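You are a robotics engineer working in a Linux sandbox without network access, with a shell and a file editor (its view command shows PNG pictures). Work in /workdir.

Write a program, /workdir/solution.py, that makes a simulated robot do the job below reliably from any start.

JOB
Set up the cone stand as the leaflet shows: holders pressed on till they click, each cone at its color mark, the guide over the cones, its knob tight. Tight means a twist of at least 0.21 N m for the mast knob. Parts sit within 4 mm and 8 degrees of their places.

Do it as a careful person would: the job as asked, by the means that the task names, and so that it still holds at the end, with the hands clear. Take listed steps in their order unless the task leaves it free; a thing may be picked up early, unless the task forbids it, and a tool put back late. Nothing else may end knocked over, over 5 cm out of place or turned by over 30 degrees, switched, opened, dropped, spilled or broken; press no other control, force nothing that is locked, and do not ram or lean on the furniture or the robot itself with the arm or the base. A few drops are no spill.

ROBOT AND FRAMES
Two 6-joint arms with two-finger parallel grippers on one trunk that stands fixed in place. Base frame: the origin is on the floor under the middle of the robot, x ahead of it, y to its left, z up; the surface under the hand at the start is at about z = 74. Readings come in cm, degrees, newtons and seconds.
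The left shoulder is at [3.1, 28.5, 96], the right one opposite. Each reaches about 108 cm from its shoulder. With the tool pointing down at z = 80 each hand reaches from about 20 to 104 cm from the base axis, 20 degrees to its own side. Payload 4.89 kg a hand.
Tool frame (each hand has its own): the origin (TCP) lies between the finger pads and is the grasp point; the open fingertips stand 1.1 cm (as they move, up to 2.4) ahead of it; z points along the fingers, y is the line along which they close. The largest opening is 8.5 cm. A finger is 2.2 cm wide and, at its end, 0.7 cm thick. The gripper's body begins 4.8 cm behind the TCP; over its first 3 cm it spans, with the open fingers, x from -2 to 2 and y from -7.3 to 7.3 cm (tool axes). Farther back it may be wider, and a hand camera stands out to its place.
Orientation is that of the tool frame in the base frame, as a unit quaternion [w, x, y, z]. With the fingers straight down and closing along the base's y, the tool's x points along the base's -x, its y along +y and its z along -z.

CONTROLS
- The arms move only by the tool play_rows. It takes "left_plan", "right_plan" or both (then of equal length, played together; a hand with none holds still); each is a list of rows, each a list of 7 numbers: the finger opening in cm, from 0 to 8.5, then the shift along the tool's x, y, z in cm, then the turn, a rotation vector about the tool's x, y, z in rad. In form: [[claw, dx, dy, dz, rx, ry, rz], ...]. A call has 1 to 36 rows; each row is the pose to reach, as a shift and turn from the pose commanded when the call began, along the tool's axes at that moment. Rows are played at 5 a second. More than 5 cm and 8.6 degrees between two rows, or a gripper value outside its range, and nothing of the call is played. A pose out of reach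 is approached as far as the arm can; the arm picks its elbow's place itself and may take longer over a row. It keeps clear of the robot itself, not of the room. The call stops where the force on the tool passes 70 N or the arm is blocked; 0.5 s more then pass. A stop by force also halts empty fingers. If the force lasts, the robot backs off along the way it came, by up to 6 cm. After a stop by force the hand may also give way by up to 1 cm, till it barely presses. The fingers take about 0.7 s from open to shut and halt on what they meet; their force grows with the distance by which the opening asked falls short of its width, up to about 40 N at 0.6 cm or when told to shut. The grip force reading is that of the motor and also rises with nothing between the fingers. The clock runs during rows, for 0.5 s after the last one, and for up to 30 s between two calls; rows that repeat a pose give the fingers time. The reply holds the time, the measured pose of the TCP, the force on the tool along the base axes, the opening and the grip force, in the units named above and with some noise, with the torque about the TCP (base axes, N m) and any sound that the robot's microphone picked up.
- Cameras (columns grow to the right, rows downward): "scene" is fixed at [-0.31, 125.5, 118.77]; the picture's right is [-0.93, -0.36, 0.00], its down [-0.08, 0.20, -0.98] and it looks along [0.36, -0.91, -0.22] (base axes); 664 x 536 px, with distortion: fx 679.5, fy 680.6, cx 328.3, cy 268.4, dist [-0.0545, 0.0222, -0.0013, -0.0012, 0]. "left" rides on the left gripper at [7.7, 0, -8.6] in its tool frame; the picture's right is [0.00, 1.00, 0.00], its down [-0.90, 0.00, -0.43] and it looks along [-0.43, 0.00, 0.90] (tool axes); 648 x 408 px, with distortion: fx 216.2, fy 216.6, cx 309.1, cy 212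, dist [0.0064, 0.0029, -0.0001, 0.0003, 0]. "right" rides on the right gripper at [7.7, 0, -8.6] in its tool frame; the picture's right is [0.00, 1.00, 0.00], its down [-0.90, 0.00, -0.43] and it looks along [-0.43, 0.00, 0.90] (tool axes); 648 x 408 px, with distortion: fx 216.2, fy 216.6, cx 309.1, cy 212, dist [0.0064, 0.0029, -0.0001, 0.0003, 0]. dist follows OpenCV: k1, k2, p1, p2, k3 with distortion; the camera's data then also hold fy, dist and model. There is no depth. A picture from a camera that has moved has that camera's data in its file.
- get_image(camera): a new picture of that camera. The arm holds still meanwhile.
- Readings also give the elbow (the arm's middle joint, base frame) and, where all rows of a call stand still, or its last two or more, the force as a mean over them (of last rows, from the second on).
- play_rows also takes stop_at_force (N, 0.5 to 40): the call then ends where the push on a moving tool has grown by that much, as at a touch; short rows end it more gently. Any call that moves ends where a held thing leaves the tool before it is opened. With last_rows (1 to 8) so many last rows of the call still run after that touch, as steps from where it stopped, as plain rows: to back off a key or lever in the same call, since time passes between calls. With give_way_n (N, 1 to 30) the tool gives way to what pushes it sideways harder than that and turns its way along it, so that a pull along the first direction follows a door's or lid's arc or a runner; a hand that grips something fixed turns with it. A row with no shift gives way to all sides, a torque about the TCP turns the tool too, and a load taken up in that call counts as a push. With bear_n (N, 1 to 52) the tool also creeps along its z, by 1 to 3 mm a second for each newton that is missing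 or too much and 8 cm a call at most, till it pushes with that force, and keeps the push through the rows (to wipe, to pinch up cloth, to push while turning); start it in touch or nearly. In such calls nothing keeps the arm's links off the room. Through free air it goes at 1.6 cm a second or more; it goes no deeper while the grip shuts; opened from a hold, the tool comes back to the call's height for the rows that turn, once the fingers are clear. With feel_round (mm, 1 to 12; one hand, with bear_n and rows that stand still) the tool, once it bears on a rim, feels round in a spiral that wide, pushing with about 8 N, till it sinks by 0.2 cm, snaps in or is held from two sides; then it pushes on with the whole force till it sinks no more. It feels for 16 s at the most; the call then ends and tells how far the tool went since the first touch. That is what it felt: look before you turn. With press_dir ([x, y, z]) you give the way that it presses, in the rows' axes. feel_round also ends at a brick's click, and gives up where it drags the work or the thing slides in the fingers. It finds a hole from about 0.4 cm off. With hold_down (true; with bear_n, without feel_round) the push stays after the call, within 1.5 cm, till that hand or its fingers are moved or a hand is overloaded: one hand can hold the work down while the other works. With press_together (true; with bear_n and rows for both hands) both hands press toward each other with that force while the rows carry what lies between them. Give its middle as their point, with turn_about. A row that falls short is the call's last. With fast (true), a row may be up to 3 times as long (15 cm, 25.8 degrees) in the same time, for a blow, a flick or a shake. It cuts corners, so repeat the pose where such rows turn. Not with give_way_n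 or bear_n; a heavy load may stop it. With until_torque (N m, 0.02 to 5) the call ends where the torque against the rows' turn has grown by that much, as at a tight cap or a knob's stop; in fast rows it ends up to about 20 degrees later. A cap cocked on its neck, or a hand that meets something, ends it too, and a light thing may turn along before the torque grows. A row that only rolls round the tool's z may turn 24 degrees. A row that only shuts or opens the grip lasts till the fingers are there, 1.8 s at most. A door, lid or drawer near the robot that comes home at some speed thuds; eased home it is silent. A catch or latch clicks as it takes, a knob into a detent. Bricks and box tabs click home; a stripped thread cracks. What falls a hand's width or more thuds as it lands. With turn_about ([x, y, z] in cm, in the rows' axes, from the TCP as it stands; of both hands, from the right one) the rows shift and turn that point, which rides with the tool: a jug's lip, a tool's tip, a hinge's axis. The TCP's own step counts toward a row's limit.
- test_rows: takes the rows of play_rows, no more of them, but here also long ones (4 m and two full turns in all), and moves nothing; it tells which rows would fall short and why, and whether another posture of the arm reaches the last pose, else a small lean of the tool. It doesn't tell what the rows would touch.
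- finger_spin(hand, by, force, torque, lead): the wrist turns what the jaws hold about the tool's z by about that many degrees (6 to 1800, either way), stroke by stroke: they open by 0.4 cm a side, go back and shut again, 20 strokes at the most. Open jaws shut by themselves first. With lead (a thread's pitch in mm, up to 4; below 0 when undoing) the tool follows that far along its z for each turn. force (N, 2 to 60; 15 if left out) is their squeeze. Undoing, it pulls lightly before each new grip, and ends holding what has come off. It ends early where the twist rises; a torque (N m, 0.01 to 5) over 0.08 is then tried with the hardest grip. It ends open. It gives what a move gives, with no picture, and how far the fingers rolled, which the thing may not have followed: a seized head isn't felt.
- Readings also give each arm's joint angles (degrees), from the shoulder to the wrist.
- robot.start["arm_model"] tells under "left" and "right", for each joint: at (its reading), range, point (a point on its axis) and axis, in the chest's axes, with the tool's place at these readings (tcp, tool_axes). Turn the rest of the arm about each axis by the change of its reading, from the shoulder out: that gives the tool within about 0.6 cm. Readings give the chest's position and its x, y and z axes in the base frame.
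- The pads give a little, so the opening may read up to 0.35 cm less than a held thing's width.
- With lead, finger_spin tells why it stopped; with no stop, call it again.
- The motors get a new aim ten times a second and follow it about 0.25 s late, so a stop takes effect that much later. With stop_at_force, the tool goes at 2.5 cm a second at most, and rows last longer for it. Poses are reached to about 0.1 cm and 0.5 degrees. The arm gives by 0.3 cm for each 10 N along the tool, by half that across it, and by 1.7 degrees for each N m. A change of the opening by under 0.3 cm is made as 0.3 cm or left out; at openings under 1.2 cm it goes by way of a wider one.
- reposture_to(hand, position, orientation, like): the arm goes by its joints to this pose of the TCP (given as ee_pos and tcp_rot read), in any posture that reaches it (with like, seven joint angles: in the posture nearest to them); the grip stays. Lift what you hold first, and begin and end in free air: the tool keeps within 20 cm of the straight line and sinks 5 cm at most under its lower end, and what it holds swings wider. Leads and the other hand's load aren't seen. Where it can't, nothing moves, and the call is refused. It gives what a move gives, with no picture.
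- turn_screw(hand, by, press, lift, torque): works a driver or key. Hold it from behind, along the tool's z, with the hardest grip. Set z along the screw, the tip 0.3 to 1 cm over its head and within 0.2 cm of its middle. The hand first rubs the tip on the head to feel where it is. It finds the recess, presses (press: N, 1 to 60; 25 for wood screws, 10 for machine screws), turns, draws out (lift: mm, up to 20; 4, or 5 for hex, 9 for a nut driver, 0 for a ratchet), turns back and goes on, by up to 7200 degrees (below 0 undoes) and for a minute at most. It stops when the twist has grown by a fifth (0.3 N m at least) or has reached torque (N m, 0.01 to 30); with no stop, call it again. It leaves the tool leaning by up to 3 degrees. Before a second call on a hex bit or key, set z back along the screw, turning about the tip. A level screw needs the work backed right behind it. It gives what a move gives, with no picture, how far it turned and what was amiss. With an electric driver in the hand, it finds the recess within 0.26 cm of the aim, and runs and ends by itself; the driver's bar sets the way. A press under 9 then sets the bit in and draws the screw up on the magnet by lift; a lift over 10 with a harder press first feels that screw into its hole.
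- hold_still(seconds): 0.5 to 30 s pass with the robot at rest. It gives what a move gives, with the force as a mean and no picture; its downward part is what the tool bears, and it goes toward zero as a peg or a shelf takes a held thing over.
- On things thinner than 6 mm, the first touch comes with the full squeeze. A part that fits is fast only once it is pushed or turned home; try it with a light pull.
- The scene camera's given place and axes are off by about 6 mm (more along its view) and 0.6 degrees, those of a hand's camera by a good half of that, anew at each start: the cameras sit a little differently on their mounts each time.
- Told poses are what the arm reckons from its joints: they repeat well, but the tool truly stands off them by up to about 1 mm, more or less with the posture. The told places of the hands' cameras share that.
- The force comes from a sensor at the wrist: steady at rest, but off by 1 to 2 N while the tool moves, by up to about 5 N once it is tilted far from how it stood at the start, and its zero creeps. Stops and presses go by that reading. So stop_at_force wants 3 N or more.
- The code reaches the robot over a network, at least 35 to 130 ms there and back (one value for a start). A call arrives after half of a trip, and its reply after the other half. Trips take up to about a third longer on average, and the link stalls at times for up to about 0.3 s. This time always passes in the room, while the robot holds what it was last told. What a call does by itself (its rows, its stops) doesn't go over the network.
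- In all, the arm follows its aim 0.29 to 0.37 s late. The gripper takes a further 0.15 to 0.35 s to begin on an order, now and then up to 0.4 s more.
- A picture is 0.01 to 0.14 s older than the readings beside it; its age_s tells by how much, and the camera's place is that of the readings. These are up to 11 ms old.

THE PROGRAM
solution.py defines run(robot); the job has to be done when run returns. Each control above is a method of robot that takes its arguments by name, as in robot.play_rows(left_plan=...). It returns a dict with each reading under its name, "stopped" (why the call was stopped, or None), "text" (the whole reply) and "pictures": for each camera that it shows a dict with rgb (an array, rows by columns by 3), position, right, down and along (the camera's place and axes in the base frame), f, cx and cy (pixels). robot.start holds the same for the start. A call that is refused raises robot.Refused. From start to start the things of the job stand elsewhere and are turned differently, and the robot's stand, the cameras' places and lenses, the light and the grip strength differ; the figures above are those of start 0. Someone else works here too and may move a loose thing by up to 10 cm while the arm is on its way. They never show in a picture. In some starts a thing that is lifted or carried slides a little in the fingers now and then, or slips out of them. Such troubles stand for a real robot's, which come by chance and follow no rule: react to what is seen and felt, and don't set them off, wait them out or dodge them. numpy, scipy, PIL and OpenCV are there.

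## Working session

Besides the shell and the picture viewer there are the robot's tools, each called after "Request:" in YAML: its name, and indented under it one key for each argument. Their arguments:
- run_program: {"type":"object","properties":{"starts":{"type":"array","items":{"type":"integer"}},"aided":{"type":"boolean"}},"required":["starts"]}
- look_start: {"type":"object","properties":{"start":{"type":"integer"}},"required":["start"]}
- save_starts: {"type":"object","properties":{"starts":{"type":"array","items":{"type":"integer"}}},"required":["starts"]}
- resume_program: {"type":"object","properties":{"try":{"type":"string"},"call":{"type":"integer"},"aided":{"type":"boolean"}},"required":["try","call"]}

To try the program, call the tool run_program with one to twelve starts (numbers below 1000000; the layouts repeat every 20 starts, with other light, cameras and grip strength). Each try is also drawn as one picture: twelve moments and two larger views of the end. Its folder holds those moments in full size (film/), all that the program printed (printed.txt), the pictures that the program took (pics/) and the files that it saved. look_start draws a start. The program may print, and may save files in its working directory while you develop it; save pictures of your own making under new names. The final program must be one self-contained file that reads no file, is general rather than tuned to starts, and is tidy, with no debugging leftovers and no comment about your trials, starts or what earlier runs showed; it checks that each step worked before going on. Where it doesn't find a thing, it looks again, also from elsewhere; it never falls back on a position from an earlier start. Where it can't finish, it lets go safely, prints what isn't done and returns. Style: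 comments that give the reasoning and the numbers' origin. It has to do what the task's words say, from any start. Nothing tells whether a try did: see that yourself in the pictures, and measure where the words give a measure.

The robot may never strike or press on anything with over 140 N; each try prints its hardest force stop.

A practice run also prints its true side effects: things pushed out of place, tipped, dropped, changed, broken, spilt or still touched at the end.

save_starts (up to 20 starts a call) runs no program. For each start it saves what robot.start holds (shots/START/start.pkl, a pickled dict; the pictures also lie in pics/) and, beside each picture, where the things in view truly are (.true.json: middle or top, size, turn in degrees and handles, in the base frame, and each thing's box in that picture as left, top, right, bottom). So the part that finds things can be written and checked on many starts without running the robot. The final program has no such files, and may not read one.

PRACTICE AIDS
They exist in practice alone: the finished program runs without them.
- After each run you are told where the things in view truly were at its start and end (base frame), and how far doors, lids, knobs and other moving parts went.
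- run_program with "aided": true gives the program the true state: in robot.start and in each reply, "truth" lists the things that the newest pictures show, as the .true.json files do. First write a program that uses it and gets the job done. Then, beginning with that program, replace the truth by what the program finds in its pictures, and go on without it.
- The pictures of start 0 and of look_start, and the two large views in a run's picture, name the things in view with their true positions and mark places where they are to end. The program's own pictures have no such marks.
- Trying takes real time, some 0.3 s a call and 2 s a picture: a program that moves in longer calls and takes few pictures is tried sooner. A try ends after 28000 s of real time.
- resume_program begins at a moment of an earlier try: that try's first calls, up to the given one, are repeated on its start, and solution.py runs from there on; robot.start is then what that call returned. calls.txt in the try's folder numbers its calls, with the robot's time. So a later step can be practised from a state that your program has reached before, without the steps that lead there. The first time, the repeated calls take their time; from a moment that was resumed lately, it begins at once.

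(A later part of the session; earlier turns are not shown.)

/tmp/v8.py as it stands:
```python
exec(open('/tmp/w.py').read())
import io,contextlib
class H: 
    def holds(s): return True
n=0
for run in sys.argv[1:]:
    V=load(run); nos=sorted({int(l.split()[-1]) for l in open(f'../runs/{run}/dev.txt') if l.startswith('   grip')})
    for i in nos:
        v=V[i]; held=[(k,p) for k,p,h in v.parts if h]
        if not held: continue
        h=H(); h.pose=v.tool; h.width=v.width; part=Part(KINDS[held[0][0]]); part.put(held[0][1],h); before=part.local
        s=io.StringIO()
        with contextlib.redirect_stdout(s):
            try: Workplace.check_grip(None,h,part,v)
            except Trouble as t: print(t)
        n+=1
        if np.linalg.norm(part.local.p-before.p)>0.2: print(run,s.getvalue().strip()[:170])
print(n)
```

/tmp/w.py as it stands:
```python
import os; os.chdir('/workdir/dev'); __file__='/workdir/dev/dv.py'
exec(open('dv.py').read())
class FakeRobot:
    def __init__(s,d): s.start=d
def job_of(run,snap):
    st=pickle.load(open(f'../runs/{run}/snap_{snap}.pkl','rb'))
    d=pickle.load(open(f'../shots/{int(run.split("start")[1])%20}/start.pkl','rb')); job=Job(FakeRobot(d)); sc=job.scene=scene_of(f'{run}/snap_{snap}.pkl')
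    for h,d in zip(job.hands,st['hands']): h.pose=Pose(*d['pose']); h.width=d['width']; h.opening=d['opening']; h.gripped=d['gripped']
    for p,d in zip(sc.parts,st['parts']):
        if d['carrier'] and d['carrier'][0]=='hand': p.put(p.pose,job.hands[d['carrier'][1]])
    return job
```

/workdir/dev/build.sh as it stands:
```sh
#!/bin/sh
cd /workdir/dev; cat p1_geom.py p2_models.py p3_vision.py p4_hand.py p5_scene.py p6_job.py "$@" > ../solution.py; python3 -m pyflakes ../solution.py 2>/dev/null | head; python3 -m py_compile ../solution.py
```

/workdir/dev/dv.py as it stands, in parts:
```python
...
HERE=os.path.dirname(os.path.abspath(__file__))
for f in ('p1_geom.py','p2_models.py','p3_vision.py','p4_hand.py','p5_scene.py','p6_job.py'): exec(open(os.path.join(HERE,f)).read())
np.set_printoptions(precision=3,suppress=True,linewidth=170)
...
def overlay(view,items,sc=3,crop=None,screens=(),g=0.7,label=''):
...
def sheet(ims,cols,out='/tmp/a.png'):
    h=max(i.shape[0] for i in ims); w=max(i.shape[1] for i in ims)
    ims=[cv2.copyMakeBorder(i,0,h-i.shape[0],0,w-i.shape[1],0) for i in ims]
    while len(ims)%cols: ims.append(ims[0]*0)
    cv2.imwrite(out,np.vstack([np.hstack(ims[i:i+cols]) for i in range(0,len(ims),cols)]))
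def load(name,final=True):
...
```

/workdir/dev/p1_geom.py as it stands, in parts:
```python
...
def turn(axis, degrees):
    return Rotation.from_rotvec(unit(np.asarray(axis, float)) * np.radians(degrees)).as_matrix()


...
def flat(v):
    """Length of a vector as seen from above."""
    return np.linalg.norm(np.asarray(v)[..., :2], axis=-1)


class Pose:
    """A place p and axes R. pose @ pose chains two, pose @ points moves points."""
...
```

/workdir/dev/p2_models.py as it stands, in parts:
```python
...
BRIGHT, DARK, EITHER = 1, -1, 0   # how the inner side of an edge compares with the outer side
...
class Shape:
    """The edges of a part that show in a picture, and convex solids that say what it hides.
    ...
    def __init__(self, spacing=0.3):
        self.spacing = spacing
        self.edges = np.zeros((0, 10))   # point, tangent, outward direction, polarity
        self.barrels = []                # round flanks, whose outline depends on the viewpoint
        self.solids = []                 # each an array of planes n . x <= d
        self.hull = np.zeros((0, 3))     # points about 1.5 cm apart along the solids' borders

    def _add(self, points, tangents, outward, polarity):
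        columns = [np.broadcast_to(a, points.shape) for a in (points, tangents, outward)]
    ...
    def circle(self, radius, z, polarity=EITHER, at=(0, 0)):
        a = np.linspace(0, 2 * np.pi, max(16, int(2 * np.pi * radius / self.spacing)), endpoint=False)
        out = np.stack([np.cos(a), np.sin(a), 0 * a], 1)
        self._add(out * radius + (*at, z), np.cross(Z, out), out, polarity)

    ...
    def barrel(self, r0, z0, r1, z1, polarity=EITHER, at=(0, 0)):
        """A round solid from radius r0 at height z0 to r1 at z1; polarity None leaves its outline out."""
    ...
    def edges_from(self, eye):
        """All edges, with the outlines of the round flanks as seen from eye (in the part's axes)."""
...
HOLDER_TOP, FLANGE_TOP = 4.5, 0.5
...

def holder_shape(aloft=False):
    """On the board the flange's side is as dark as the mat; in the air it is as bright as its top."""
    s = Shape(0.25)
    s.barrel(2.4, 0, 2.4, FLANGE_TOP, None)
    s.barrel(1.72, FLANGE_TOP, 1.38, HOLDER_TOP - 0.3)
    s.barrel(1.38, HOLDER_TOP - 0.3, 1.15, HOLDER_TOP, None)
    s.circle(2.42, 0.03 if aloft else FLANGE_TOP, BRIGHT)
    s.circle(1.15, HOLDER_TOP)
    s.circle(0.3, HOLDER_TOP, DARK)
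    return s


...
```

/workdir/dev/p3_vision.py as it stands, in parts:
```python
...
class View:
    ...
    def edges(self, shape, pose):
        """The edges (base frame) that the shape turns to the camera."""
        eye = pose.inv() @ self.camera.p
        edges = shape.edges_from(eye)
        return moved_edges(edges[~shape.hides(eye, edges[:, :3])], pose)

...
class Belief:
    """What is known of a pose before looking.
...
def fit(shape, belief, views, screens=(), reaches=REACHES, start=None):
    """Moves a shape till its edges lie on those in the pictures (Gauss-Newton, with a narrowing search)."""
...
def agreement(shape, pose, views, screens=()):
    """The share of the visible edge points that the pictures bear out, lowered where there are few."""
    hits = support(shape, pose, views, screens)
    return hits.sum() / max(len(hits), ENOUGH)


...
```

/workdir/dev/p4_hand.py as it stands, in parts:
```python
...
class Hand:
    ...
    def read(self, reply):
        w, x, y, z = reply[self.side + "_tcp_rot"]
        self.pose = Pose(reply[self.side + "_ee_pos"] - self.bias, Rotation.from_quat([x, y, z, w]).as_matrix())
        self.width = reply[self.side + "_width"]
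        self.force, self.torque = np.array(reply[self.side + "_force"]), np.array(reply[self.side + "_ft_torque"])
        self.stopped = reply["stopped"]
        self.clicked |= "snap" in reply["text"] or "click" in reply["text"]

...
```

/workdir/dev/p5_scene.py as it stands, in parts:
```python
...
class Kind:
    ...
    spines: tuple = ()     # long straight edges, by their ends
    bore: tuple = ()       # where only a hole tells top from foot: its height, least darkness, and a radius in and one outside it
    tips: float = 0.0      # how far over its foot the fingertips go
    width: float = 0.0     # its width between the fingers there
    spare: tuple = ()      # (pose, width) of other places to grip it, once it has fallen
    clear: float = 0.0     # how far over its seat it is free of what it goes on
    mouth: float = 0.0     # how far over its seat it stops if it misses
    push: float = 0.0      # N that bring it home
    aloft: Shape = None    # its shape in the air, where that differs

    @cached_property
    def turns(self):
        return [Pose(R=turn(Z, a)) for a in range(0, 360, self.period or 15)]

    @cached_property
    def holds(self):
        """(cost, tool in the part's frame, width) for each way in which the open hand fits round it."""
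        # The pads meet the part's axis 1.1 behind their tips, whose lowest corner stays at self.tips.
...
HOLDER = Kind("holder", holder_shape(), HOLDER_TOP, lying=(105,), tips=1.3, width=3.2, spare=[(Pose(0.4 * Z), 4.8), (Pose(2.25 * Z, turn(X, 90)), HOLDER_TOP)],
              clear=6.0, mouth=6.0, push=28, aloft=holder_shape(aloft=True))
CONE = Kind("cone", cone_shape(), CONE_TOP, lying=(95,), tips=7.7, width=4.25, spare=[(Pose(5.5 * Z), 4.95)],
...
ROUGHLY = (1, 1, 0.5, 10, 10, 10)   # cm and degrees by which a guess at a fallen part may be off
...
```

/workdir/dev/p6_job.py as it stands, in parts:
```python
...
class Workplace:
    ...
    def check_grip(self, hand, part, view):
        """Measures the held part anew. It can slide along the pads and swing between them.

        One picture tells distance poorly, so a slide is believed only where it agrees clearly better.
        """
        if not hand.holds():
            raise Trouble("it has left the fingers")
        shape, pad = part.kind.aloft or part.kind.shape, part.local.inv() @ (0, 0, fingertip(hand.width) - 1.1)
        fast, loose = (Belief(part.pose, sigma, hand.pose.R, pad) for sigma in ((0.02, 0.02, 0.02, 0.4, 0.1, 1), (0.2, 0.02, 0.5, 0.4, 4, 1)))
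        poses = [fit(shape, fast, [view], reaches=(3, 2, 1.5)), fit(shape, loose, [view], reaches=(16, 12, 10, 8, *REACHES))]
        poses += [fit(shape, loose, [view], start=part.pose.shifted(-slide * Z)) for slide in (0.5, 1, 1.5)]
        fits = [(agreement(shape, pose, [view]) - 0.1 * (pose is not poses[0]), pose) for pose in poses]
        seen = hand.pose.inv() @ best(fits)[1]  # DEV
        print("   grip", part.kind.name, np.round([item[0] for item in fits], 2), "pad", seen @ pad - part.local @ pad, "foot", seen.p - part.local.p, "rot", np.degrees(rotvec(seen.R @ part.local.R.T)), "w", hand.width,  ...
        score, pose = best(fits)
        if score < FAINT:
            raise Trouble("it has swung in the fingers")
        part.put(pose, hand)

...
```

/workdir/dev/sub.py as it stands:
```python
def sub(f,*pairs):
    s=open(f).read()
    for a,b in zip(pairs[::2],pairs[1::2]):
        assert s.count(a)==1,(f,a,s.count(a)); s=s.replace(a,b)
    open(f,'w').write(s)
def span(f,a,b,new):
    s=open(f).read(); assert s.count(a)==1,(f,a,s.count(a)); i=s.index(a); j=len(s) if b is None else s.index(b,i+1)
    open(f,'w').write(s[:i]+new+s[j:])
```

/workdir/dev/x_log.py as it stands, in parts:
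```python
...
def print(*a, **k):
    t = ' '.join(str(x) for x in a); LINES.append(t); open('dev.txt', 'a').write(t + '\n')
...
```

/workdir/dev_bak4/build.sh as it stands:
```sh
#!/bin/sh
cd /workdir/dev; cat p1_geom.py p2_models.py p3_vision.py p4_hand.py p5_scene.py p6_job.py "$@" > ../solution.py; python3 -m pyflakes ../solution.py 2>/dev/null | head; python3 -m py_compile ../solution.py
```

```bash
cd /workdir/dev; cat > /tmp/v9.py <<'E'
exec(open('/tmp/w.py').read())
V=load('037_start31'); ims=[]
for nos,pose in (((36,37,38,39,46,47,48),Pose((54.654,-20.758,77.361),turn(Z,78.9)@turn(Y,105.6))),((61,62,63,64,71,72,73),Pose((66.948,-4.553,78.938),turn(Z,41.8)@turn(Y,105.9)))):
    k=nos[-1]+1; pose=min((p for n,p,h in V[k].parts if n=='holder'),key=lambda p:flat(p.p-pose.p))
    for i in nos:
        ims.append(overlay(V[i],[(HOLDER.shape,pose)],3,(180,180),label=f'{i} {agreement(HOLDER.shape,pose,[V[i]]):.2f} {V[i].tag[:7]}'))
sheet(ims,7)
E
python3 /tmp/v9.py
```

```text
(no output)
```

View /tmp/a.png

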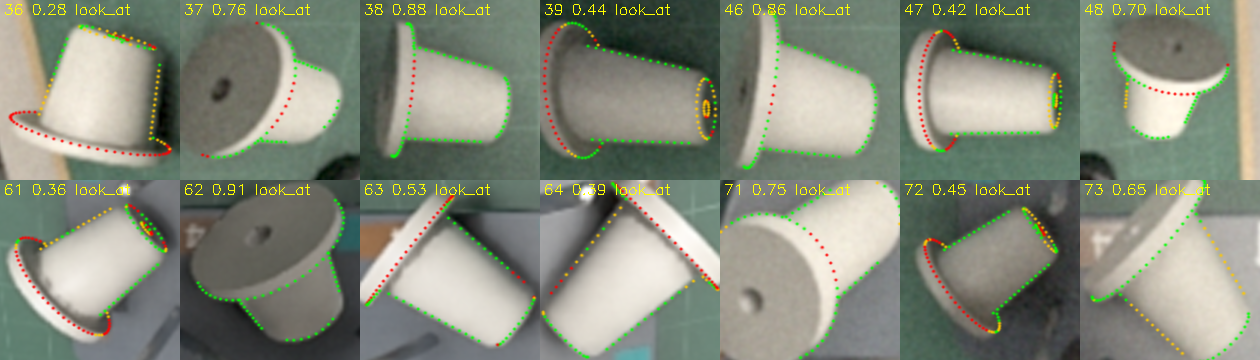

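```bash
cd /workdir/dev; python3 - <<'E'
from sub import *
sub('p2_models.py',
'''def holder_shape(aloft=False):
    """On the board the flange's side is as dark as the mat; in the air it is as bright as its top."""
    s = Shape(0.25)
''','''def holder_shape(standing=True):
    """While it stands, the flange's side is as dark as the mat; else it is as bright as its top."""
    s = Shape(0.25)
    s.off_foot = holder_shape(False) if standing else s
''',
'''    s.circle(2.42, 0.03 if aloft else FLANGE_TOP, BRIGHT)
    s.circle(1.15, HOLDER_TOP)
    s.circle(0.3, HOLDER_TOP, DARK)
''','''    s.circle(2.42, *((FLANGE_TOP, BRIGHT) if standing else (0, EITHER)))
    s.circle(1.15, HOLDER_TOP)
    for z in (0, HOLDER_TOP):
        s.circle(0.3, z, DARK)
''',
'''        self.hull = np.zeros((0, 3))     # points about 1.5 cm apart along the solids' borders
''','''        self.hull = np.zeros((0, 3))     # points about 1.5 cm apart along the solids' borders
        self.off_foot = self             # how it looks when it is tipped over or in the air
''')
sub('p3_vision.py',"        edges = shape.edges_from(eye)\n","        edges = (shape.off_foot if pose.tilt > 40 else shape).edges_from(eye)\n")
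sub('p5_scene.py',"    aloft: Shape = None    # its shape in the air, where that differs\n","",", aloft=holder_shape(aloft=True))",")")
sub('p6_job.py',"part.kind.aloft or part.kind.shape","part.kind.shape.off_foot")
E
sed -i 's/    for i in nos:/    pose=fit(HOLDER.shape,Belief(pose,ROUGHLY),[V[i] for i in nos])\n    for i in nos:/' /tmp/v9.py; python3 /tmp/v9.py; python3 /tmp/v8.py 037_start31 036_start3{0,4,7} 032_start2{1,5} | cut -c1-150
```

```text
037_start31 grip holder [0.65 0.68 0.41 0.26 0.14] pad [-0.167  0.014  0.191] foot [-0.09   0.02   0.192] rot [-0.136  1.854 -0.054] w 3.12 30
037_start31 grip holder [0.33 0.87 0.35 0.75 0.82] pad [ 0.605 -0.001  0.207] foot [ 0.6   -0.001  0.218] rot [ 0.006  1.588 -0.069] w 4.75 77
037_start31 grip holder [0.33 0.52 0.56 0.21 0.15] pad [0.165 0.009 0.531] foot [0.124 0.025 0.575] rot [-0.058 -1.21   0.387] w 3.17 84
036_start34 grip holder [0.75 0.75 0.5  0.3  0.09] pad [-0.134  0.018  0.223] foot [-0.041  0.02   0.219] rot [-0.062  2.187 -0.009] w 3.23 30
036_start34 grip holder [0.72 0.74 0.56 0.35 0.07] pad [-0.171  0.015  0.262] foot [-0.079  0.016  0.26 ] rot [-0.014  2.267 -0.049] w 3.17 42
036_start37 grip holder [0.69 0.71 0.39 0.35 0.14] pad [-0.139  0.018  0.24 ] foot [-0.063  0.019  0.24 ] rot [-0.025  1.822 -0.09 ] w 3.11 36
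032_start21 grip holder [0.4  0.47 0.69 0.48 0.39] pad [-0.062  0.005  0.52 ] foot [-0.016  0.011  0.521] rot [-0.127  1.071 -0.002] w 3.04 36
032_start25 grip holder [0.68 0.69 0.38 0.22 0.17] pad [-0.159  0.003  0.22 ] foot [-0.074  0.001  0.22 ] rot [ 0.045  2.017 -0.024] w 3.2 24
75
```

View /tmp/a.png

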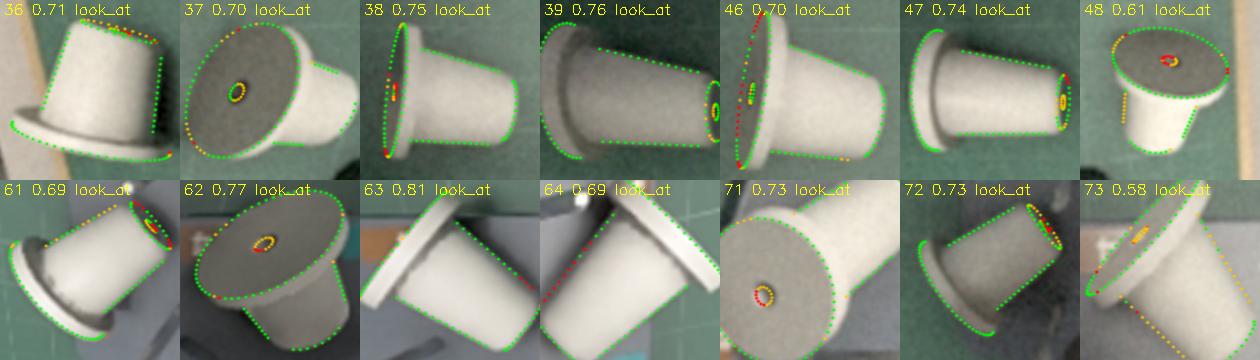

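```bash
cd /workdir/dev; cat > /tmp/v10.py <<'E'
exec(open('/tmp/w.py').read())
V=load('037_start31'); sets=[]
for nos,pose in (((36,37,38,39,46,47,48),Pose((54.654,-20.758,77.361))),((61,62,63,64,71,72,73),Pose((66.948,-4.553,78.938)))):
    k=nos[-1]+1; pose=min((p for n,p,h in V[k].parts if n=='holder'),key=lambda p:flat(p.p-pose.p)); sets.append(([V[i] for i in nos],pose))
def shape(R,r0,r1,rt,zt,h0,h1):
    s=Shape(0.25); s.barrel(R-.02,0,R-.02,.5,None); s.barrel(r0,.5,r1,zt-.3); s.barrel(r1,zt-.3,rt,zt,None); s.circle(R,0); s.circle(rt,zt); s.circle(h0,0,DARK); s.circle(h1,zt,DARK); return s
def score(p):
    s=shape(*p); return np.mean([agreement(s,fit(s,Belief(q,ROUGHLY),W,reaches=(3,2,1.5,1.5)),W) for W,q in sets])
p=np.array([2.42,1.72,1.38,1.15,4.5,.3,.3]); b=score(p); print(b)
for step in (.06,.06,.03):
    for i in range(7):
        for d in (step,-step):
            q=p.copy(); q[i]+=d; s=score(q)
            if s>b+.002: p,b=q,s; break
    print(p,b)
E
python3 /tmp/v10.py
```

```text
0.7054669500677025
[2.36 1.72 1.38 1.09 4.56 0.36 0.3 ] 0.7303919599746249
[2.36 1.72 1.38 1.03 4.56 0.42 0.3 ] 0.740958941548491
[2.36 1.72 1.38 1.03 4.53 0.42 0.3 ] 0.7432966489642063
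```

```bash
cd /workdir/dev; python3 - <<'E'
from sub import *
sub('p2_models.py',
'''    s.circle(2.42, *((FLANGE_TOP, BRIGHT) if standing else (0, EITHER)))
    s.circle(1.15, HOLDER_TOP)
    for z in (0, HOLDER_TOP):
        s.circle(0.3, z, DARK)
''','''    s.circle(1.15, HOLDER_TOP)
    s.circle(0.3, HOLDER_TOP, DARK)
    if standing:
        s.circle(2.42, FLANGE_TOP, BRIGHT)
    else:
        s.circle(2.39, 0)
        s.circle(0.38, 0, DARK)
''')
E
python3 /tmp/v8.py 036_start3{0,4,7} 032_start2{1,5} | cut -c1-150; ./build.sh x_log.py
```

```text
036_start34 grip holder [0.73 0.74 0.63 0.35 0.04] pad [-0.13   0.016  0.229] foot [-0.027  0.014  0.227] rot [ 0.046  2.549 -0.072] w 3.17 42
036_start37 grip holder [0.71 0.72 0.39 0.34 0.16] pad [-0.098  0.018  0.204] foot [-0.011  0.021  0.204] rot [-0.073  2.095 -0.085] w 3.11 36
032_start21 grip holder [0.44 0.58 0.69 0.47 0.37] pad [-0.024  0.007  0.493] foot [0.034 0.013 0.493] rot [-0.155  1.389 -0.002] w 3.04 36
60
```

Request:
run_program:
  starts: [40,41,42,43,44,45,46,47,48,49,50,51]
  aided: true

```text
start 40: the program ran to its end; ended at 829 s after 498 calls; force stops 0; side effects: none; picture: runs/038_start40/film.png
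truly, at the start (base frame, cm): cone stand base middle [62.6, 6.7, 78.7], turned -90.0 degrees; thread cone middle [59.7, 44.8, 80.6], turned 145.0 degrees; thread cone middle [50.7, 28.5, 80.6], turned 177.0 degrees; thread cone middle [60.8, 30.3, 80.6], turned 144.0 degrees; thread cone middle [47.8, 43.5, 80.6], turned 114.0 degrees; lower mast middle [66.7, -15.3, 81.9], turned -90.0 degrees; mast rod middle [66.8, -23.3, 82.7], turned -90.0 degrees; thread guide middle [47.0, 6.6, 77.0], turned -90.0 degrees; cone holder middle [46.5, -26.8, 77.1], turned 90.0 degrees; cone holder middle [42.8, -34.9, 77.1], turned 17.0 degrees; cone holder middle [56.5, -16.0, 77.1], turned 45.0 degrees; cone holder middle [59.7, -30.9, 77.1], turned 136.0 degrees; mast knob middle [48.7, -11.9, 75.8], turned 90.0 degrees; cone stand leaflet middle [86.6, 5.5, 87.3], turned -85.0 degrees; cone stand board middle [56.0, 6.6, 75.6], turned -90.0 degrees
truly, at the end (base frame, cm): cone stand base middle [62.6, 6.7, 78.7], turned -90.0 degrees; thread cone middle [60.7, 17.9, 82.7], turned 145.0 degrees; thread cone middle [60.7, 10.4, 82.7], turned 133.0 degrees; thread cone middle [60.7, 3.0, 82.7], turned 100.0 degrees; thread cone middle [60.8, -4.4, 82.7], turned 84.0 degrees; lower mast middle [67.0, 6.7, 83.5], turned -90.0 degrees; mast rod middle [66.6, 6.7, 95.3], turned -90.0 degrees; thread guide middle [63.5, 6.7, 100.7], turned -90.0 degrees; cone holder middle [60.7, 10.4, 78.7], turned 60.0 degrees; cone holder middle [60.8, -4.5, 78.7], turned -28.0 degrees; cone holder middle [60.6, 18.0, 78.7], turned 45.0 degrees; cone holder middle [60.8, 2.9, 78.7], turned 112.0 degrees; mast knob middle [66.3, 6.7, 102.8], turned 75.0 degrees
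pecks 0 0 0 0 0 0 0 0 0 0 0 0 
The stand is set up. cpu 132

start 41: the program ran to its end; ended at 883 s after 534 calls; force stops 0; side effects: none; picture: runs/038_start41/film.png
truly, at the start (base frame, cm): cone stand base middle [62.9, 1.8, 78.7], turned -90.0 degrees; thread cone middle [60.2, 36.8, 80.6], turned 167.0 degrees; thread cone middle [41.6, 25.7, 80.6], turned 29.0 degrees; thread cone middle [62.2, 24.1, 80.6], turned 98.0 degrees; thread cone middle [47.8, 38.5, 80.6], turned 151.0 degrees; lower mast middle [66.7, -20.2, 81.9], turned -90.0 degrees; mast rod middle [66.6, -28.2, 82.7], turned -90.0 degrees; thread guide middle [47.3, 2.0, 77.0], turned -90.0 degrees; cone holder middle [42.0, -26.4, 77.1], turned -31.0 degrees; cone holder middle [41.4, -35.0, 77.1], turned -106.0 degrees; cone holder middle [54.1, -29.0, 77.1], turned -93.0 degrees; cone holder middle [61.9, -41.1, 76.9], turned -57.0 degrees; mast knob middle [41.9, -19.7, 75.8], turned -33.0 degrees; cone stand board middle [56.3, 1.9, 75.6], turned -90.0 degrees; cone stand leaflet middle [87.7, 7.7, 87.3], turned -101.0 degrees
truly, at the end (base frame, cm): cone stand base middle [62.9, 1.8, 78.7], turned -90.0 degrees; thread cone middle [61.1, 13.1, 82.7], turned 167.0 degrees; thread cone middle [61.1, 5.6, 82.7], turned 74.0 degrees; thread cone middle [61.1, -1.9, 82.7], turned 143.0 degrees; thread cone middle [60.9, -9.5, 82.7], turned -164.0 degrees; lower mast middle [67.3, 1.8, 83.5], turned -90.0 degrees; mast rod middle [66.9, 1.8, 95.3], turned -90.0 degrees; thread guide middle [63.8, 1.9, 100.7], turned -91.0 degrees; cone holder middle [61.1, 5.6, 78.7], turned -47.0 degrees; cone holder middle [61.0, -1.9, 78.7], turned -91.0 degrees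; cone holder middle [61.2, 13.1, 78.7], turned -93.0 degrees; cone holder middle [60.9, -9.4, 78.7], turned -17.0 degrees; mast knob middle [66.6, 1.8, 102.8], turned -52.0 degrees
pecks 0 0 0 0 0 0 0 0 0 0 0 0 
holder: it was gone when the hand got there. | The stand is set up. cpu 285

start 42: the program ran to its end; ended at 984 s after 552 calls; force stops 0; side effects: none; picture: runs/038_start42/film.png
truly, at the start (base frame, cm): cone stand base middle [72.9, 13.0, 78.7], turned -89.0 degrees; thread cone middle [72.2, 43.7, 80.6], turned -43.0 degrees; thread cone middle [58.7, 33.1, 80.6], turned -48.0 degrees; thread cone middle [70.2, 34.6, 80.6], turned 17.0 degrees; thread cone middle [59.9, 51.8, 80.6], turned -132.0 degrees; lower mast middle [77.2, -8.9, 81.9], turned -89.0 degrees; mast rod middle [77.3, -16.9, 82.7], turned -89.0 degrees; thread guide middle [57.4, 12.7, 77.0], turned -89.0 degrees; cone holder middle [57.7, -19.5, 77.1], turned -154.0 degrees; cone holder middle [52.6, -28.7, 77.1], turned -128.0 degrees; cone holder middle [68.7, -11.7, 77.1], turned 49.0 degrees; cone holder middle [71.2, -25.0, 77.1], turned -154.0 degrees; mast knob middle [58.8, -8.2, 75.8], turned -177.0 degrees; cone stand board middle [66.4, 12.9, 75.6], turned -89.0 degrees
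truly, at the end (base frame, cm): cone stand base middle [72.9, 13.0, 78.7], turned -89.0 degrees; thread cone middle [70.9, 24.1, 82.7], turned -43.0 degrees; thread cone middle [71.0, 16.8, 82.7], turned -93.0 degrees; thread cone middle [71.1, 9.2, 82.7], turned -14.0 degrees; thread cone middle [71.2, 1.8, 82.7], turned -163.0 degrees; lower mast middle [77.3, 13.1, 83.5], turned -89.0 degrees; mast rod middle [76.9, 13.1, 95.3], turned -89.0 degrees; thread guide middle [73.8, 13.0, 100.7], turned -90.0 degrees; cone holder middle [71.0, 16.7, 78.7], turned 177.0 degrees; cone holder middle [71.2, 1.8, 78.7], turned -160.0 degrees; cone holder middle [70.9, 24.2, 78.7], turned 34.0 degrees; cone holder middle [71.1, 9.3, 78.7], turned 144.0 degrees; mast knob middle [76.6, 13.1, 102.8], turned 166.0 degrees
pecks 0 0 0 0 0 0 0 0 0 0 0 0 
holder: stopped in row 11 (right hand): the held thing left the tool. | The stand is set up. cpu 142

start 43: the program ran to its end; ended at 859 s after 520 calls; force stops 0; side effects: none; picture: runs/038_start43/film.png
truly, at the start (base frame, cm): cone stand base middle [67.8, -2.4, 78.7], turned -90.0 degrees; thread cone middle [65.2, 37.8, 80.6], turned -118.0 degrees; thread cone middle [48.3, 20.9, 80.6], turned -25.0 degrees; thread cone middle [66.1, 22.6, 80.6], turned -7.0 degrees; thread cone middle [53.7, 34.1, 80.6], turned 58.0 degrees; lower mast middle [71.9, -24.4, 81.9], turned -90.0 degrees; mast rod middle [72.0, -32.4, 82.7], turned -90.0 degrees; thread guide middle [52.3, -2.5, 77.0], turned -90.0 degrees; cone holder middle [45.5, -27.7, 77.1], turned -64.0 degrees; cone holder middle [46.1, -42.7, 77.1], turned 74.0 degrees; cone holder middle [59.7, -27.3, 77.1], turned 14.0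 degrees; cone holder middle [58.3, -40.4, 77.1], turned 14.0 degrees; mast knob middle [47.3, -19.1, 75.8], turned -160.0 degrees; cone stand board middle [61.3, -2.5, 75.6], turned -90.0 degrees
truly, at the end (base frame, cm): cone stand base middle [67.8, -2.4, 78.7], turned -90.0 degrees; thread cone middle [66.1, -13.7, 82.7], turned -163.0 degrees; thread cone middle [66.1, 1.3, 82.7], turned -70.0 degrees; thread cone middle [66.1, -6.2, 82.7], turned -52.0 degrees; thread cone middle [66.0, 8.7, 82.7], turned 58.0 degrees; lower mast middle [72.3, -2.4, 83.5], turned -90.0 degrees; mast rod middle [71.9, -2.5, 95.3], turned -90.0 degrees; thread guide middle [68.8, -2.6, 100.7], turned -90.0 degrees; cone holder middle [66.0, 1.3, 78.7], turned -97.0 degrees; cone holder middle [66.1, -13.7, 78.7], turned 88.0 degrees; cone holder middle [65.9, 8.8, 78.7], turned 21.0 degrees; cone holder middle [66.0, -6.2, 78.7], turned -16.0 degrees; mast knob middle [71.5, -2.6, 102.8], turned -177.0 degrees
pecks 0 0 0 0 0 0 0 0 0 0 0 0 
holder: it was gone when the hand got there. | The stand is set up. cpu 141

start 44: the program ran to its end; ended at 846 s after 504 calls; force stops 0; side effects: none; picture: runs/038_start44/film.png
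truly, at the start (base frame, cm): cone stand base middle [57.7, 10.3, 78.7], turned -90.0 degrees; thread cone middle [55.8, 51.4, 80.6], turned 18.0 degrees; thread cone middle [45.7, 29.7, 80.6], turned -100.0 degrees; thread cone middle [55.1, 32.6, 80.6], turned -152.0 degrees; thread cone middle [42.1, 41.0, 80.6], turned -151.0 degrees; lower mast middle [61.8, -11.7, 81.9], turned -90.0 degrees; mast rod middle [61.9, -19.7, 82.7], turned -90.0 degrees; thread guide middle [42.2, 10.2, 77.0], turned -90.0 degrees; cone holder middle [36.2, -18.3, 77.1], turned -63.0 degrees; cone holder middle [35.8, -26.3, 77.1], turned -41.0 degrees; cone holder middle [52.9, -9.9, 77.1], turned -41.0 degrees; cone holder middle [54.7, -24.7, 77.1], turned 8.0 degrees; mast knob middle [35.6, -7.2, 75.8], turned 54.0 degrees; cone stand board middle [51.2, 10.2, 75.6], turned -90.0 degrees; cone stand leaflet middle [84.4, 15.3, 87.3], turned -95.0 degrees
truly, at the end (base frame, cm): cone stand base middle [57.7, 10.3, 78.7], turned -90.0 degrees; thread cone middle [55.8, 21.6, 82.7], turned 18.0 degrees; thread cone middle [55.8, 14.1, 82.7], turned -146.0 degrees; thread cone middle [55.9, 6.5, 82.7], turned 168.0 degrees; thread cone middle [56.0, -1.0, 82.7], turned 168.0 degrees; lower mast middle [62.2, 10.3, 83.5], turned -90.0 degrees; mast rod middle [61.8, 10.3, 95.3], turned -90.0 degrees; thread guide middle [58.7, 10.3, 100.7], turned -90.0 degrees; cone holder middle [55.9, 14.0, 78.7], turned -94.0 degrees; cone holder middle [56.0, -0.9, 78.7], turned -22.0 degrees; cone holder middle [55.8, 21.6, 78.7], turned -38.0 degrees; cone holder middle [55.9, 6.6, 78.7], turned -24.0 degrees; mast knob middle [61.4, 10.3, 102.8], turned 12.0 degrees
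pecks 0 0 0 0 0 0 0 0 0 0 0 0 
The stand is set up. cpu 134

start 45: the program ran to its end; ended at 887 s after 510 calls; force stops 0; side effects: none; picture: runs/038_start45/film.png
truly, at the start (base frame, cm): cone stand base middle [62.8, 12.6, 78.7], turned -91.0 degrees; thread cone middle [65.3, 47.7, 80.6], turned 165.0 degrees; thread cone middle [44.6, 38.2, 80.6], turned 170.0 degrees; thread cone middle [59.6, 35.7, 80.6], turned -171.0 degrees; thread cone middle [55.3, 44.7, 80.6], turned -77.0 degrees; lower mast middle [66.3, -9.4, 81.9], turned -91.0 degrees; mast rod middle [66.2, -17.4, 82.7], turned -91.0 degrees; thread guide middle [47.2, 12.9, 77.0], turned -91.0 degrees; cone holder middle [41.6, -13.8, 77.1], turned -92.0 degrees; cone holder middle [47.9, -23.8, 77.1], turned 7.0 degrees; cone holder middle [50.8, -10.6, 77.1], turned -155.0 degrees; cone holder middle [58.6, -21.0, 77.1], turned 20.0 degrees; mast knob middle [43.2, -5.6, 75.8], turned 180.0 degrees; cone stand board middle [56.2, 12.8, 75.6], turned -91.0 degrees; cone stand leaflet middle [90.3, 14.9, 87.3], turned -90.0 degrees
truly, at the end (base frame, cm): cone stand base middle [62.8, 12.6, 78.7], turned -91.0 degrees; thread cone middle [61.2, 24.0, 82.7], turned 165.0 degrees; thread cone middle [61.0, 16.3, 82.7], turned -145.0 degrees; thread cone middle [61.0, 8.9, 82.7], turned -127.0 degrees; thread cone middle [60.8, 1.4, 82.7], turned -32.0 degrees; lower mast middle [67.2, 12.6, 83.5], turned -91.0 degrees; mast rod middle [66.8, 12.6, 95.3], turned -91.0 degrees; thread guide middle [63.7, 12.6, 100.7], turned -92.0 degrees; cone holder middle [61.0, 16.4, 78.7], turned -62.0 degrees; cone holder middle [60.7, 1.4, 78.7], turned 34.0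 degrees; cone holder middle [61.1, 23.9, 78.7], turned -147.0 degrees; cone holder middle [60.8, 8.9, 78.7], turned 20.0 degrees; mast knob middle [66.5, 12.5, 102.8], turned 163.0 degrees
pecks 0 0 0 0 0 0 0 0 0 0 0 0 
The stand is set up. cpu 129

start 46: the program ran to its end; ended at 867 s after 523 calls; force stops 0; side effects: none; picture: runs/038_start46/film.png
truly, at the start (base frame, cm): cone stand base middle [78.1, -4.0, 78.7], turned -90.0 degrees; thread cone middle [75.4, 34.6, 80.6], turned 147.0 degrees; thread cone middle [56.8, 14.9, 80.6], turned -26.0 degrees; thread cone middle [78.9, 15.9, 80.6], turned -177.0 degrees; thread cone middle [66.4, 34.9, 80.6], turned 158.0 degrees; lower mast middle [82.0, -26.0, 81.9], turned -90.0 degrees; mast rod middle [82.0, -34.0, 82.7], turned -90.0 degrees; thread guide middle [62.5, -4.0, 77.0], turned -90.0 degrees; cone holder middle [65.0, -30.6, 77.1], turned 4.0 degrees; cone holder middle [63.7, -47.4, 76.8], turned 168.0 degrees; cone holder middle [74.0, -31.0, 77.1], turned 86.0 degrees; cone holder middle [74.2, -45.2, 77.1], turned 97.0 degrees; mast knob middle [67.8, -22.8, 75.8], turned -53.0 degrees; cone stand board middle [71.5, -4.0, 75.6], turned -90.0 degrees
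truly, at the end (base frame, cm): cone stand base middle [78.1, -4.0, 78.7], turned -90.0 degrees; thread cone middle [76.3, 7.3, 82.7], turned 146.0 degrees; thread cone middle [76.3, -0.2, 82.7], turned -56.0 degrees; thread cone middle [76.3, -7.8, 82.7], turned -176.0 degrees; thread cone middle [76.2, -15.2, 82.7], turned 112.0 degrees; lower mast middle [82.5, -4.0, 83.5], turned -90.0 degrees; mast rod middle [82.1, -4.0, 95.3], turned -90.0 degrees; thread guide middle [79.0, -4.0, 100.7], turned -91.0 degrees; cone holder middle [76.2, -0.2, 78.7], turned 32.0 degrees; cone holder middle [76.2, -15.2, 78.7], turned -176.0 degrees; cone holder middle [76.3, 7.3, 78.7], turned 110.0 degrees; cone holder middle [76.3, -7.7, 78.7], turned 72.0 degrees; mast knob middle [81.8, -4.0, 102.8], turned -69.0 degrees
pecks 0 0 0 0 0 0 0 0 0 0 0 0 
The stand is set up. cpu 277

start 47: the program ran to its end; ended at 1121 s after 647 calls; force stops 0; side effects: none; picture: runs/038_start47/film.png
truly, at the start (base frame, cm): cone stand base middle [78.5, 11.3, 78.7], turned -90.0 degrees; thread cone middle [75.9, 43.7, 80.6], turned -14.0 degrees; thread cone middle [67.5, 35.4, 80.6], turned -101.0 degrees; thread cone middle [78.0, 34.0, 80.6], turned -36.0 degrees; thread cone middle [67.5, 50.1, 80.6], turned 101.0 degrees; lower mast middle [82.4, -10.7, 81.9], turned -90.0 degrees; mast rod middle [82.3, -18.7, 82.7], turned -90.0 degrees; thread guide middle [63.0, 11.4, 77.0], turned -90.0 degrees; cone holder middle [68.6, -13.4, 77.1], turned 72.0 degrees; cone holder middle [66.5, -31.8, 76.9], turned -18.0 degrees; cone holder middle [76.7, -9.5, 77.1], turned -121.0 degrees; cone holder middle [76.6, -26.5, 77.1], turned 11.0 degrees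; mast knob middle [57.0, -6.1, 75.8], turned 71.0 degrees; cone stand board middle [72.0, 11.3, 75.6], turned -90.0 degrees
truly, at the end (base frame, cm): cone stand base middle [78.6, 11.3, 78.7], turned -90.0 degrees; thread cone middle [76.9, 22.6, 82.7], turned -14.0 degrees; thread cone middle [76.8, 15.1, 82.7], turned -56.0 degrees; thread cone middle [76.7, 7.6, 82.7], turned 9.0 degrees; thread cone middle [76.7, 0.2, 82.7], turned 56.0 degrees; lower mast middle [83.0, 11.3, 83.5], turned -90.0 degrees; mast rod middle [82.6, 11.3, 95.3], turned -90.0 degrees; thread guide middle [79.5, 11.4, 100.7], turned -92.0 degrees; cone holder middle [76.8, 15.1, 78.7], turned 57.0 degrees; cone holder middle [76.7, 0.1, 78.7], turned 54.0 degrees; cone holder middle [76.8, 22.5, 78.7], turned -159.0 degrees; cone holder middle [76.7, 7.6, 78.7], turned 38.0 degrees; mast knob middle [82.3, 11.3, 102.8], turned 85.0 degrees
pecks 0 0 0 0 0 0 0 0 0 0 0 0 
holder: it was gone when the hand got there. | rod: the rod doesn't go home. | rod: the right hand fell short. | knob: stopped in row 6 (left hand): the held thing left the tool. | The stand is set up. cpu 305

start 48: the program ran to its end; ended at 1263 s after 597 calls; force stops 0; side effects: none; picture: runs/038_start48/film.png
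truly, at the start (base frame, cm): cone stand base middle [63.4, 3.7, 78.7], turned -91.0 degrees; thread cone middle [63.3, 41.6, 80.6], turned 68.0 degrees; thread cone middle [50.9, 30.0, 80.6], turned -94.0 degrees; thread cone middle [59.1, 29.8, 80.6], turned -86.0 degrees; thread cone middle [49.0, 40.2, 80.6], turned 114.0 degrees; lower mast middle [67.1, -18.4, 81.9], turned -91.0 degrees; mast rod middle [67.0, -26.4, 82.7], turned -91.0 degrees; thread guide middle [47.8, 3.9, 77.0], turned -91.0 degrees; cone holder middle [43.8, -22.6, 77.1], turned -1.0 degrees; cone holder middle [46.4, -31.6, 77.1], turned 89.0 degrees; cone holder middle [60.5, -21.4, 77.1], turned -74.0 degrees; cone holder middle [63.2, -33.5, 77.1], turned -133.0 degrees; mast knob middle [49.0, -16.5, 75.8], turned 40.0 degrees; cone stand board middle [56.8, 3.8, 75.6], turned -91.0 degrees; cone stand leaflet middle [90.4, -1.4, 87.3], turned -94.0 degrees
truly, at the end (base frame, cm): cone stand base middle [63.4, 3.9, 78.7], turned -91.0 degrees; thread cone middle [63.7, 27.9, 77.2], turned -32.0 degrees; thread cone middle [51.0, 30.0, 80.6], turned -94.0 degrees; thread cone middle [59.2, 29.8, 80.6], turned -85.0 degrees; thread cone middle [49.0, 40.2, 80.6], turned 114.0 degrees; lower mast middle [67.1, -18.4, 81.9], turned -91.0 degrees; mast rod middle [67.0, -26.4, 82.7], turned -91.0 degrees; thread guide middle [47.8, 3.9, 77.0], turned -91.0 degrees; cone holder middle [61.6, 7.6, 78.8], turned 60.0 degrees; cone holder middle [61.4, -7.3, 78.8], turned 135.0 degrees; cone holder middle [61.8, 15.1, 78.7], turned -74.0 degrees; cone holder middle [61.5, 0.1, 78.8], turned -133.0 degrees; mast knob middle [49.0, -16.5, 75.8], turned 40.0 degrees
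pecks 0 0 0 0 
holder: it has swung in the fingers. | holder: stopped in row 6 (right hand): the held thing left the tool. | cone: stopped in row 14 (left hand): the held thing left the tool. | cone: there is no free grip on it. x9 | Stopping: the cone couldn't be fitted. | Not in place: guide, cone, cone, cone, cone, mast, rod, knob cpu 1065

start 49: the program ran to its end; ended at 859 s after 503 calls; force stops 0; side effects: none; picture: runs/038_start49/film.png
truly, at the start (base frame, cm): cone stand base middle [72.5, -1.6, 78.7], turned -91.0 degrees; thread cone middle [75.5, 30.2, 80.6], turned 176.0 degrees; thread cone middle [52.3, 21.4, 80.6], turned -43.0 degrees; thread cone middle [73.6, 18.7, 80.6], turned 91.0 degrees; thread cone middle [64.6, 36.7, 80.6], turned -81.0 degrees; lower mast middle [76.0, -23.6, 81.9], turned -91.0 degrees; mast rod middle [75.9, -31.6, 82.7], turned -91.0 degrees; thread guide middle [56.9, -1.3, 77.0], turned -91.0 degrees; cone holder middle [55.5, -28.3, 77.1], turned 89.0 degrees; cone holder middle [52.4, -36.0, 77.1], turned 168.0 degrees; cone holder middle [62.0, -33.4, 77.1], turned -102.0 degrees; cone holder middle [72.8, -42.5, 77.1], turned 23.0 degrees; mast knob middle [60.3, -22.0, 75.8], turned 16.0 degrees; cone stand board middle [65.9, -1.4, 75.6], turned -91.0 degrees
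truly, at the end (base frame, cm): cone stand base middle [72.5, -1.6, 78.7], turned -91.0 degrees; thread cone middle [70.9, 9.7, 82.7], turned 176.0 degrees; thread cone middle [70.8, 2.1, 82.7], turned 3.0 degrees; thread cone middle [70.6, -5.2, 82.7], turned 136.0 degrees; thread cone middle [70.5, -12.8, 82.7], turned -36.0 degrees; lower mast middle [76.9, -1.6, 83.5], turned -91.0 degrees; mast rod middle [76.5, -1.6, 95.3], turned -91.0 degrees; thread guide middle [73.4, -1.5, 100.7], turned -92.0 degrees; cone holder middle [70.9, 9.7, 78.7], turned 89.0 degrees; cone holder middle [70.5, -5.3, 78.7], turned -161.0 degrees; cone holder middle [70.7, 2.2, 78.7], turned -75.0 degrees; cone holder middle [70.5, -12.8, 78.7], turned 69.0 degrees; mast knob middle [76.2, -1.6, 102.8], turned 1.0 degrees
pecks 0 0 0 0 0 0 0 0 0 0 0 0 
The stand is set up. cpu 131

start 50: the program ran to its end; ended at 890 s after 520 calls; force stops 0; side effects: none; picture: runs/038_start50/film.png
truly, at the start (base frame, cm): cone stand base middle [77.7, -0.1, 78.7], turned -90.0 degrees; thread cone middle [74.7, 34.3, 80.6], turned -144.0 degrees; thread cone middle [61.0, 21.0, 80.6], turned -131.0 degrees; thread cone middle [71.1, 25.0, 80.6], turned 3.0 degrees; thread cone middle [62.8, 35.7, 80.6], turned 58.0 degrees; lower mast middle [81.8, -22.0, 81.9], turned -90.0 degrees; mast rod middle [81.9, -30.0, 82.7], turned -90.0 degrees; thread guide middle [62.1, -0.2, 77.0], turned -90.0 degrees; cone holder middle [58.1, -26.3, 77.1], turned 8.0 degrees; cone holder middle [61.8, -37.5, 77.1], turned -169.0 degrees; cone holder middle [73.6, -29.9, 77.1], turned 47.0 degrees; cone holder middle [76.8, -41.0, 77.1], turned 170.0 degrees; mast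 knob middle [66.8, -21.5, 75.8], turned -91.0 degrees; cone stand board middle [71.1, -0.1, 75.6], turned -90.0 degrees
truly, at the end (base frame, cm): cone stand base middle [77.7, -0.1, 78.7], turned -90.0 degrees; thread cone middle [75.8, 11.1, 82.7], turned -145.0 degrees; thread cone middle [75.9, 3.7, 82.7], turned -177.0 degrees; thread cone middle [75.9, -3.9, 82.7], turned -43.0 degrees; thread cone middle [75.9, -11.2, 82.7], turned 12.0 degrees; lower mast middle [82.2, 0.0, 83.5], turned -90.0 degrees; mast rod middle [81.8, 0.0, 95.3], turned -90.0 degrees; thread guide middle [78.6, 0.0, 100.7], turned -90.0 degrees; cone holder middle [75.8, 3.7, 78.7], turned -9.0 degrees; cone holder middle [75.9, -3.8, 78.7], turned -139.0 degrees; cone holder middle [75.8, 11.2, 78.7], turned 45.0 degrees; cone holder middle [76.0, -11.3, 78.7], turned 125.0 degrees; mast knob middle [81.4, 0.0, 102.8], turned -77.0 degrees
pecks 0 0 0 0 0 0 0 0 0 0 0 0 
The stand is set up. cpu 134

start 51: the program ran to its end; ended at 920 s after 541 calls; force stops 0; side effects: none; picture: runs/038_start51/film.png
truly, at the start (base frame, cm): cone stand base middle [72.9, 5.4, 78.7], turned -90.0 degrees; thread cone middle [71.3, 46.2, 80.6], turned 179.0 degrees; thread cone middle [57.5, 26.3, 80.6], turned -36.0 degrees; thread cone middle [71.1, 29.5, 80.6], turned -104.0 degrees; thread cone middle [61.1, 38.3, 80.6], turned -120.0 degrees; lower mast middle [77.1, -16.6, 81.9], turned -90.0 degrees; mast rod middle [77.1, -24.6, 82.7], turned -90.0 degrees; thread guide middle [57.4, 5.2, 77.0], turned -90.0 degrees; cone holder middle [52.0, -14.9, 77.1], turned -73.0 degrees; cone holder middle [52.1, -28.4, 77.1], turned -130.0 degrees;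 cone holder middle [61.4, -19.9, 77.1], turned 100.0 degrees; cone holder middle [64.2, -35.5, 77.1], turned -101.0 degrees; mast knob middle [59.0, -13.3, 75.8], turned 90.0 degrees; cone stand board middle [66.4, 5.3, 75.6], turned -90.0 degrees
truly, at the end (base frame, cm): cone stand base middle [73.0, 5.3, 78.7], turned -90.0 degrees; thread cone middle [71.0, 16.5, 82.7], turned 179.0 degrees; thread cone middle [71.2, 9.0, 82.7], turned -80.0 degrees; thread cone middle [71.1, 1.6, 82.7], turned -149.0 degrees; thread cone middle [71.2, -5.9, 82.7], turned -163.0 degrees; lower mast middle [77.4, 5.4, 83.5], turned -90.0 degrees; mast rod middle [77.0, 5.3, 95.3], turned -90.0 degrees; thread guide middle [73.9, 5.3, 100.7], turned -90.0 degrees; cone holder middle [71.1, 16.6, 78.7], turned -72.0 degrees; cone holder middle [71.1, 1.6, 78.7], turned -160.0 degrees; cone holder middle [71.1, 9.1, 78.7], turned 59.0 degrees; cone holder middle [71.2, -5.9, 78.7], turned -132.0 degrees; mast knob middle [76.7, 5.3, 102.8], turned 77.0 degrees
pecks 0 0 0 0 0 0 0 0 0 1 2 3 0 0 0 
holder: it was gone when the hand got there. | The stand is set up. cpu 145
```

```bash
cd /workdir; ls; ls dev; wc -l dev/p*.py; ls runs | tail -30; grep -n -i "colour" runs/038_start43/dev.txt | head -40
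```

```text
__pycache__
dev
dev_bak1
dev_bak2
dev_bak3
dev_bak4
lst.py
lst2.py
mont.py
pics
runs
shots
solution.py
start0
build.sh
cal0.pkl
dv.py
e1.py
e2.py
e3.py
e4.py
e5.py
e6.py
e7.py
e8.py
k1.py
k2.py
k3.py
k4.py
k5.py
k6.py
m0.py
m1.py
m2.py
m3.py
m4.py
m5.py
m5lib.py
m6.py
p1_geom.py
p2_models.py
p3_vision.py
p4_hand.py
p5_scene.py
p6_job.py
pk.py
sheet.py
sub.py
t1.py
t10.py
t11.py
t2.py
t3.py
t4.py
t5.py
t6.py
t7.py
t8.py
t9.py
x_drop.py
x_hand.py
x_log.py
xlib.py
    78 dev/p1_geom.py
   289 dev/p2_models.py
   337 dev/p3_vision.py
   159 dev/p4_hand.py
   385 dev/p5_scene.py
   714 dev/p6_job.py
    14 dev/pk.py
  1976 total
035_start16
035_start18
035_start9
036_start26
036_start27
036_start28
036_start29
036_start30
036_start31
036_start32
036_start33
036_start34
036_start35
036_start37
036_start39
037_start27
037_start28
037_start31
038_start40
038_start41
038_start42
038_start43
038_start44
038_start45
038_start46
038_start47
038_start48
038_start49
038_start50
038_start51
122:   colours [0.465 0.482]
136:   colours [0.313 1.106]
150:   colours [0.25  2.659]
164:   colours [0.001]
```

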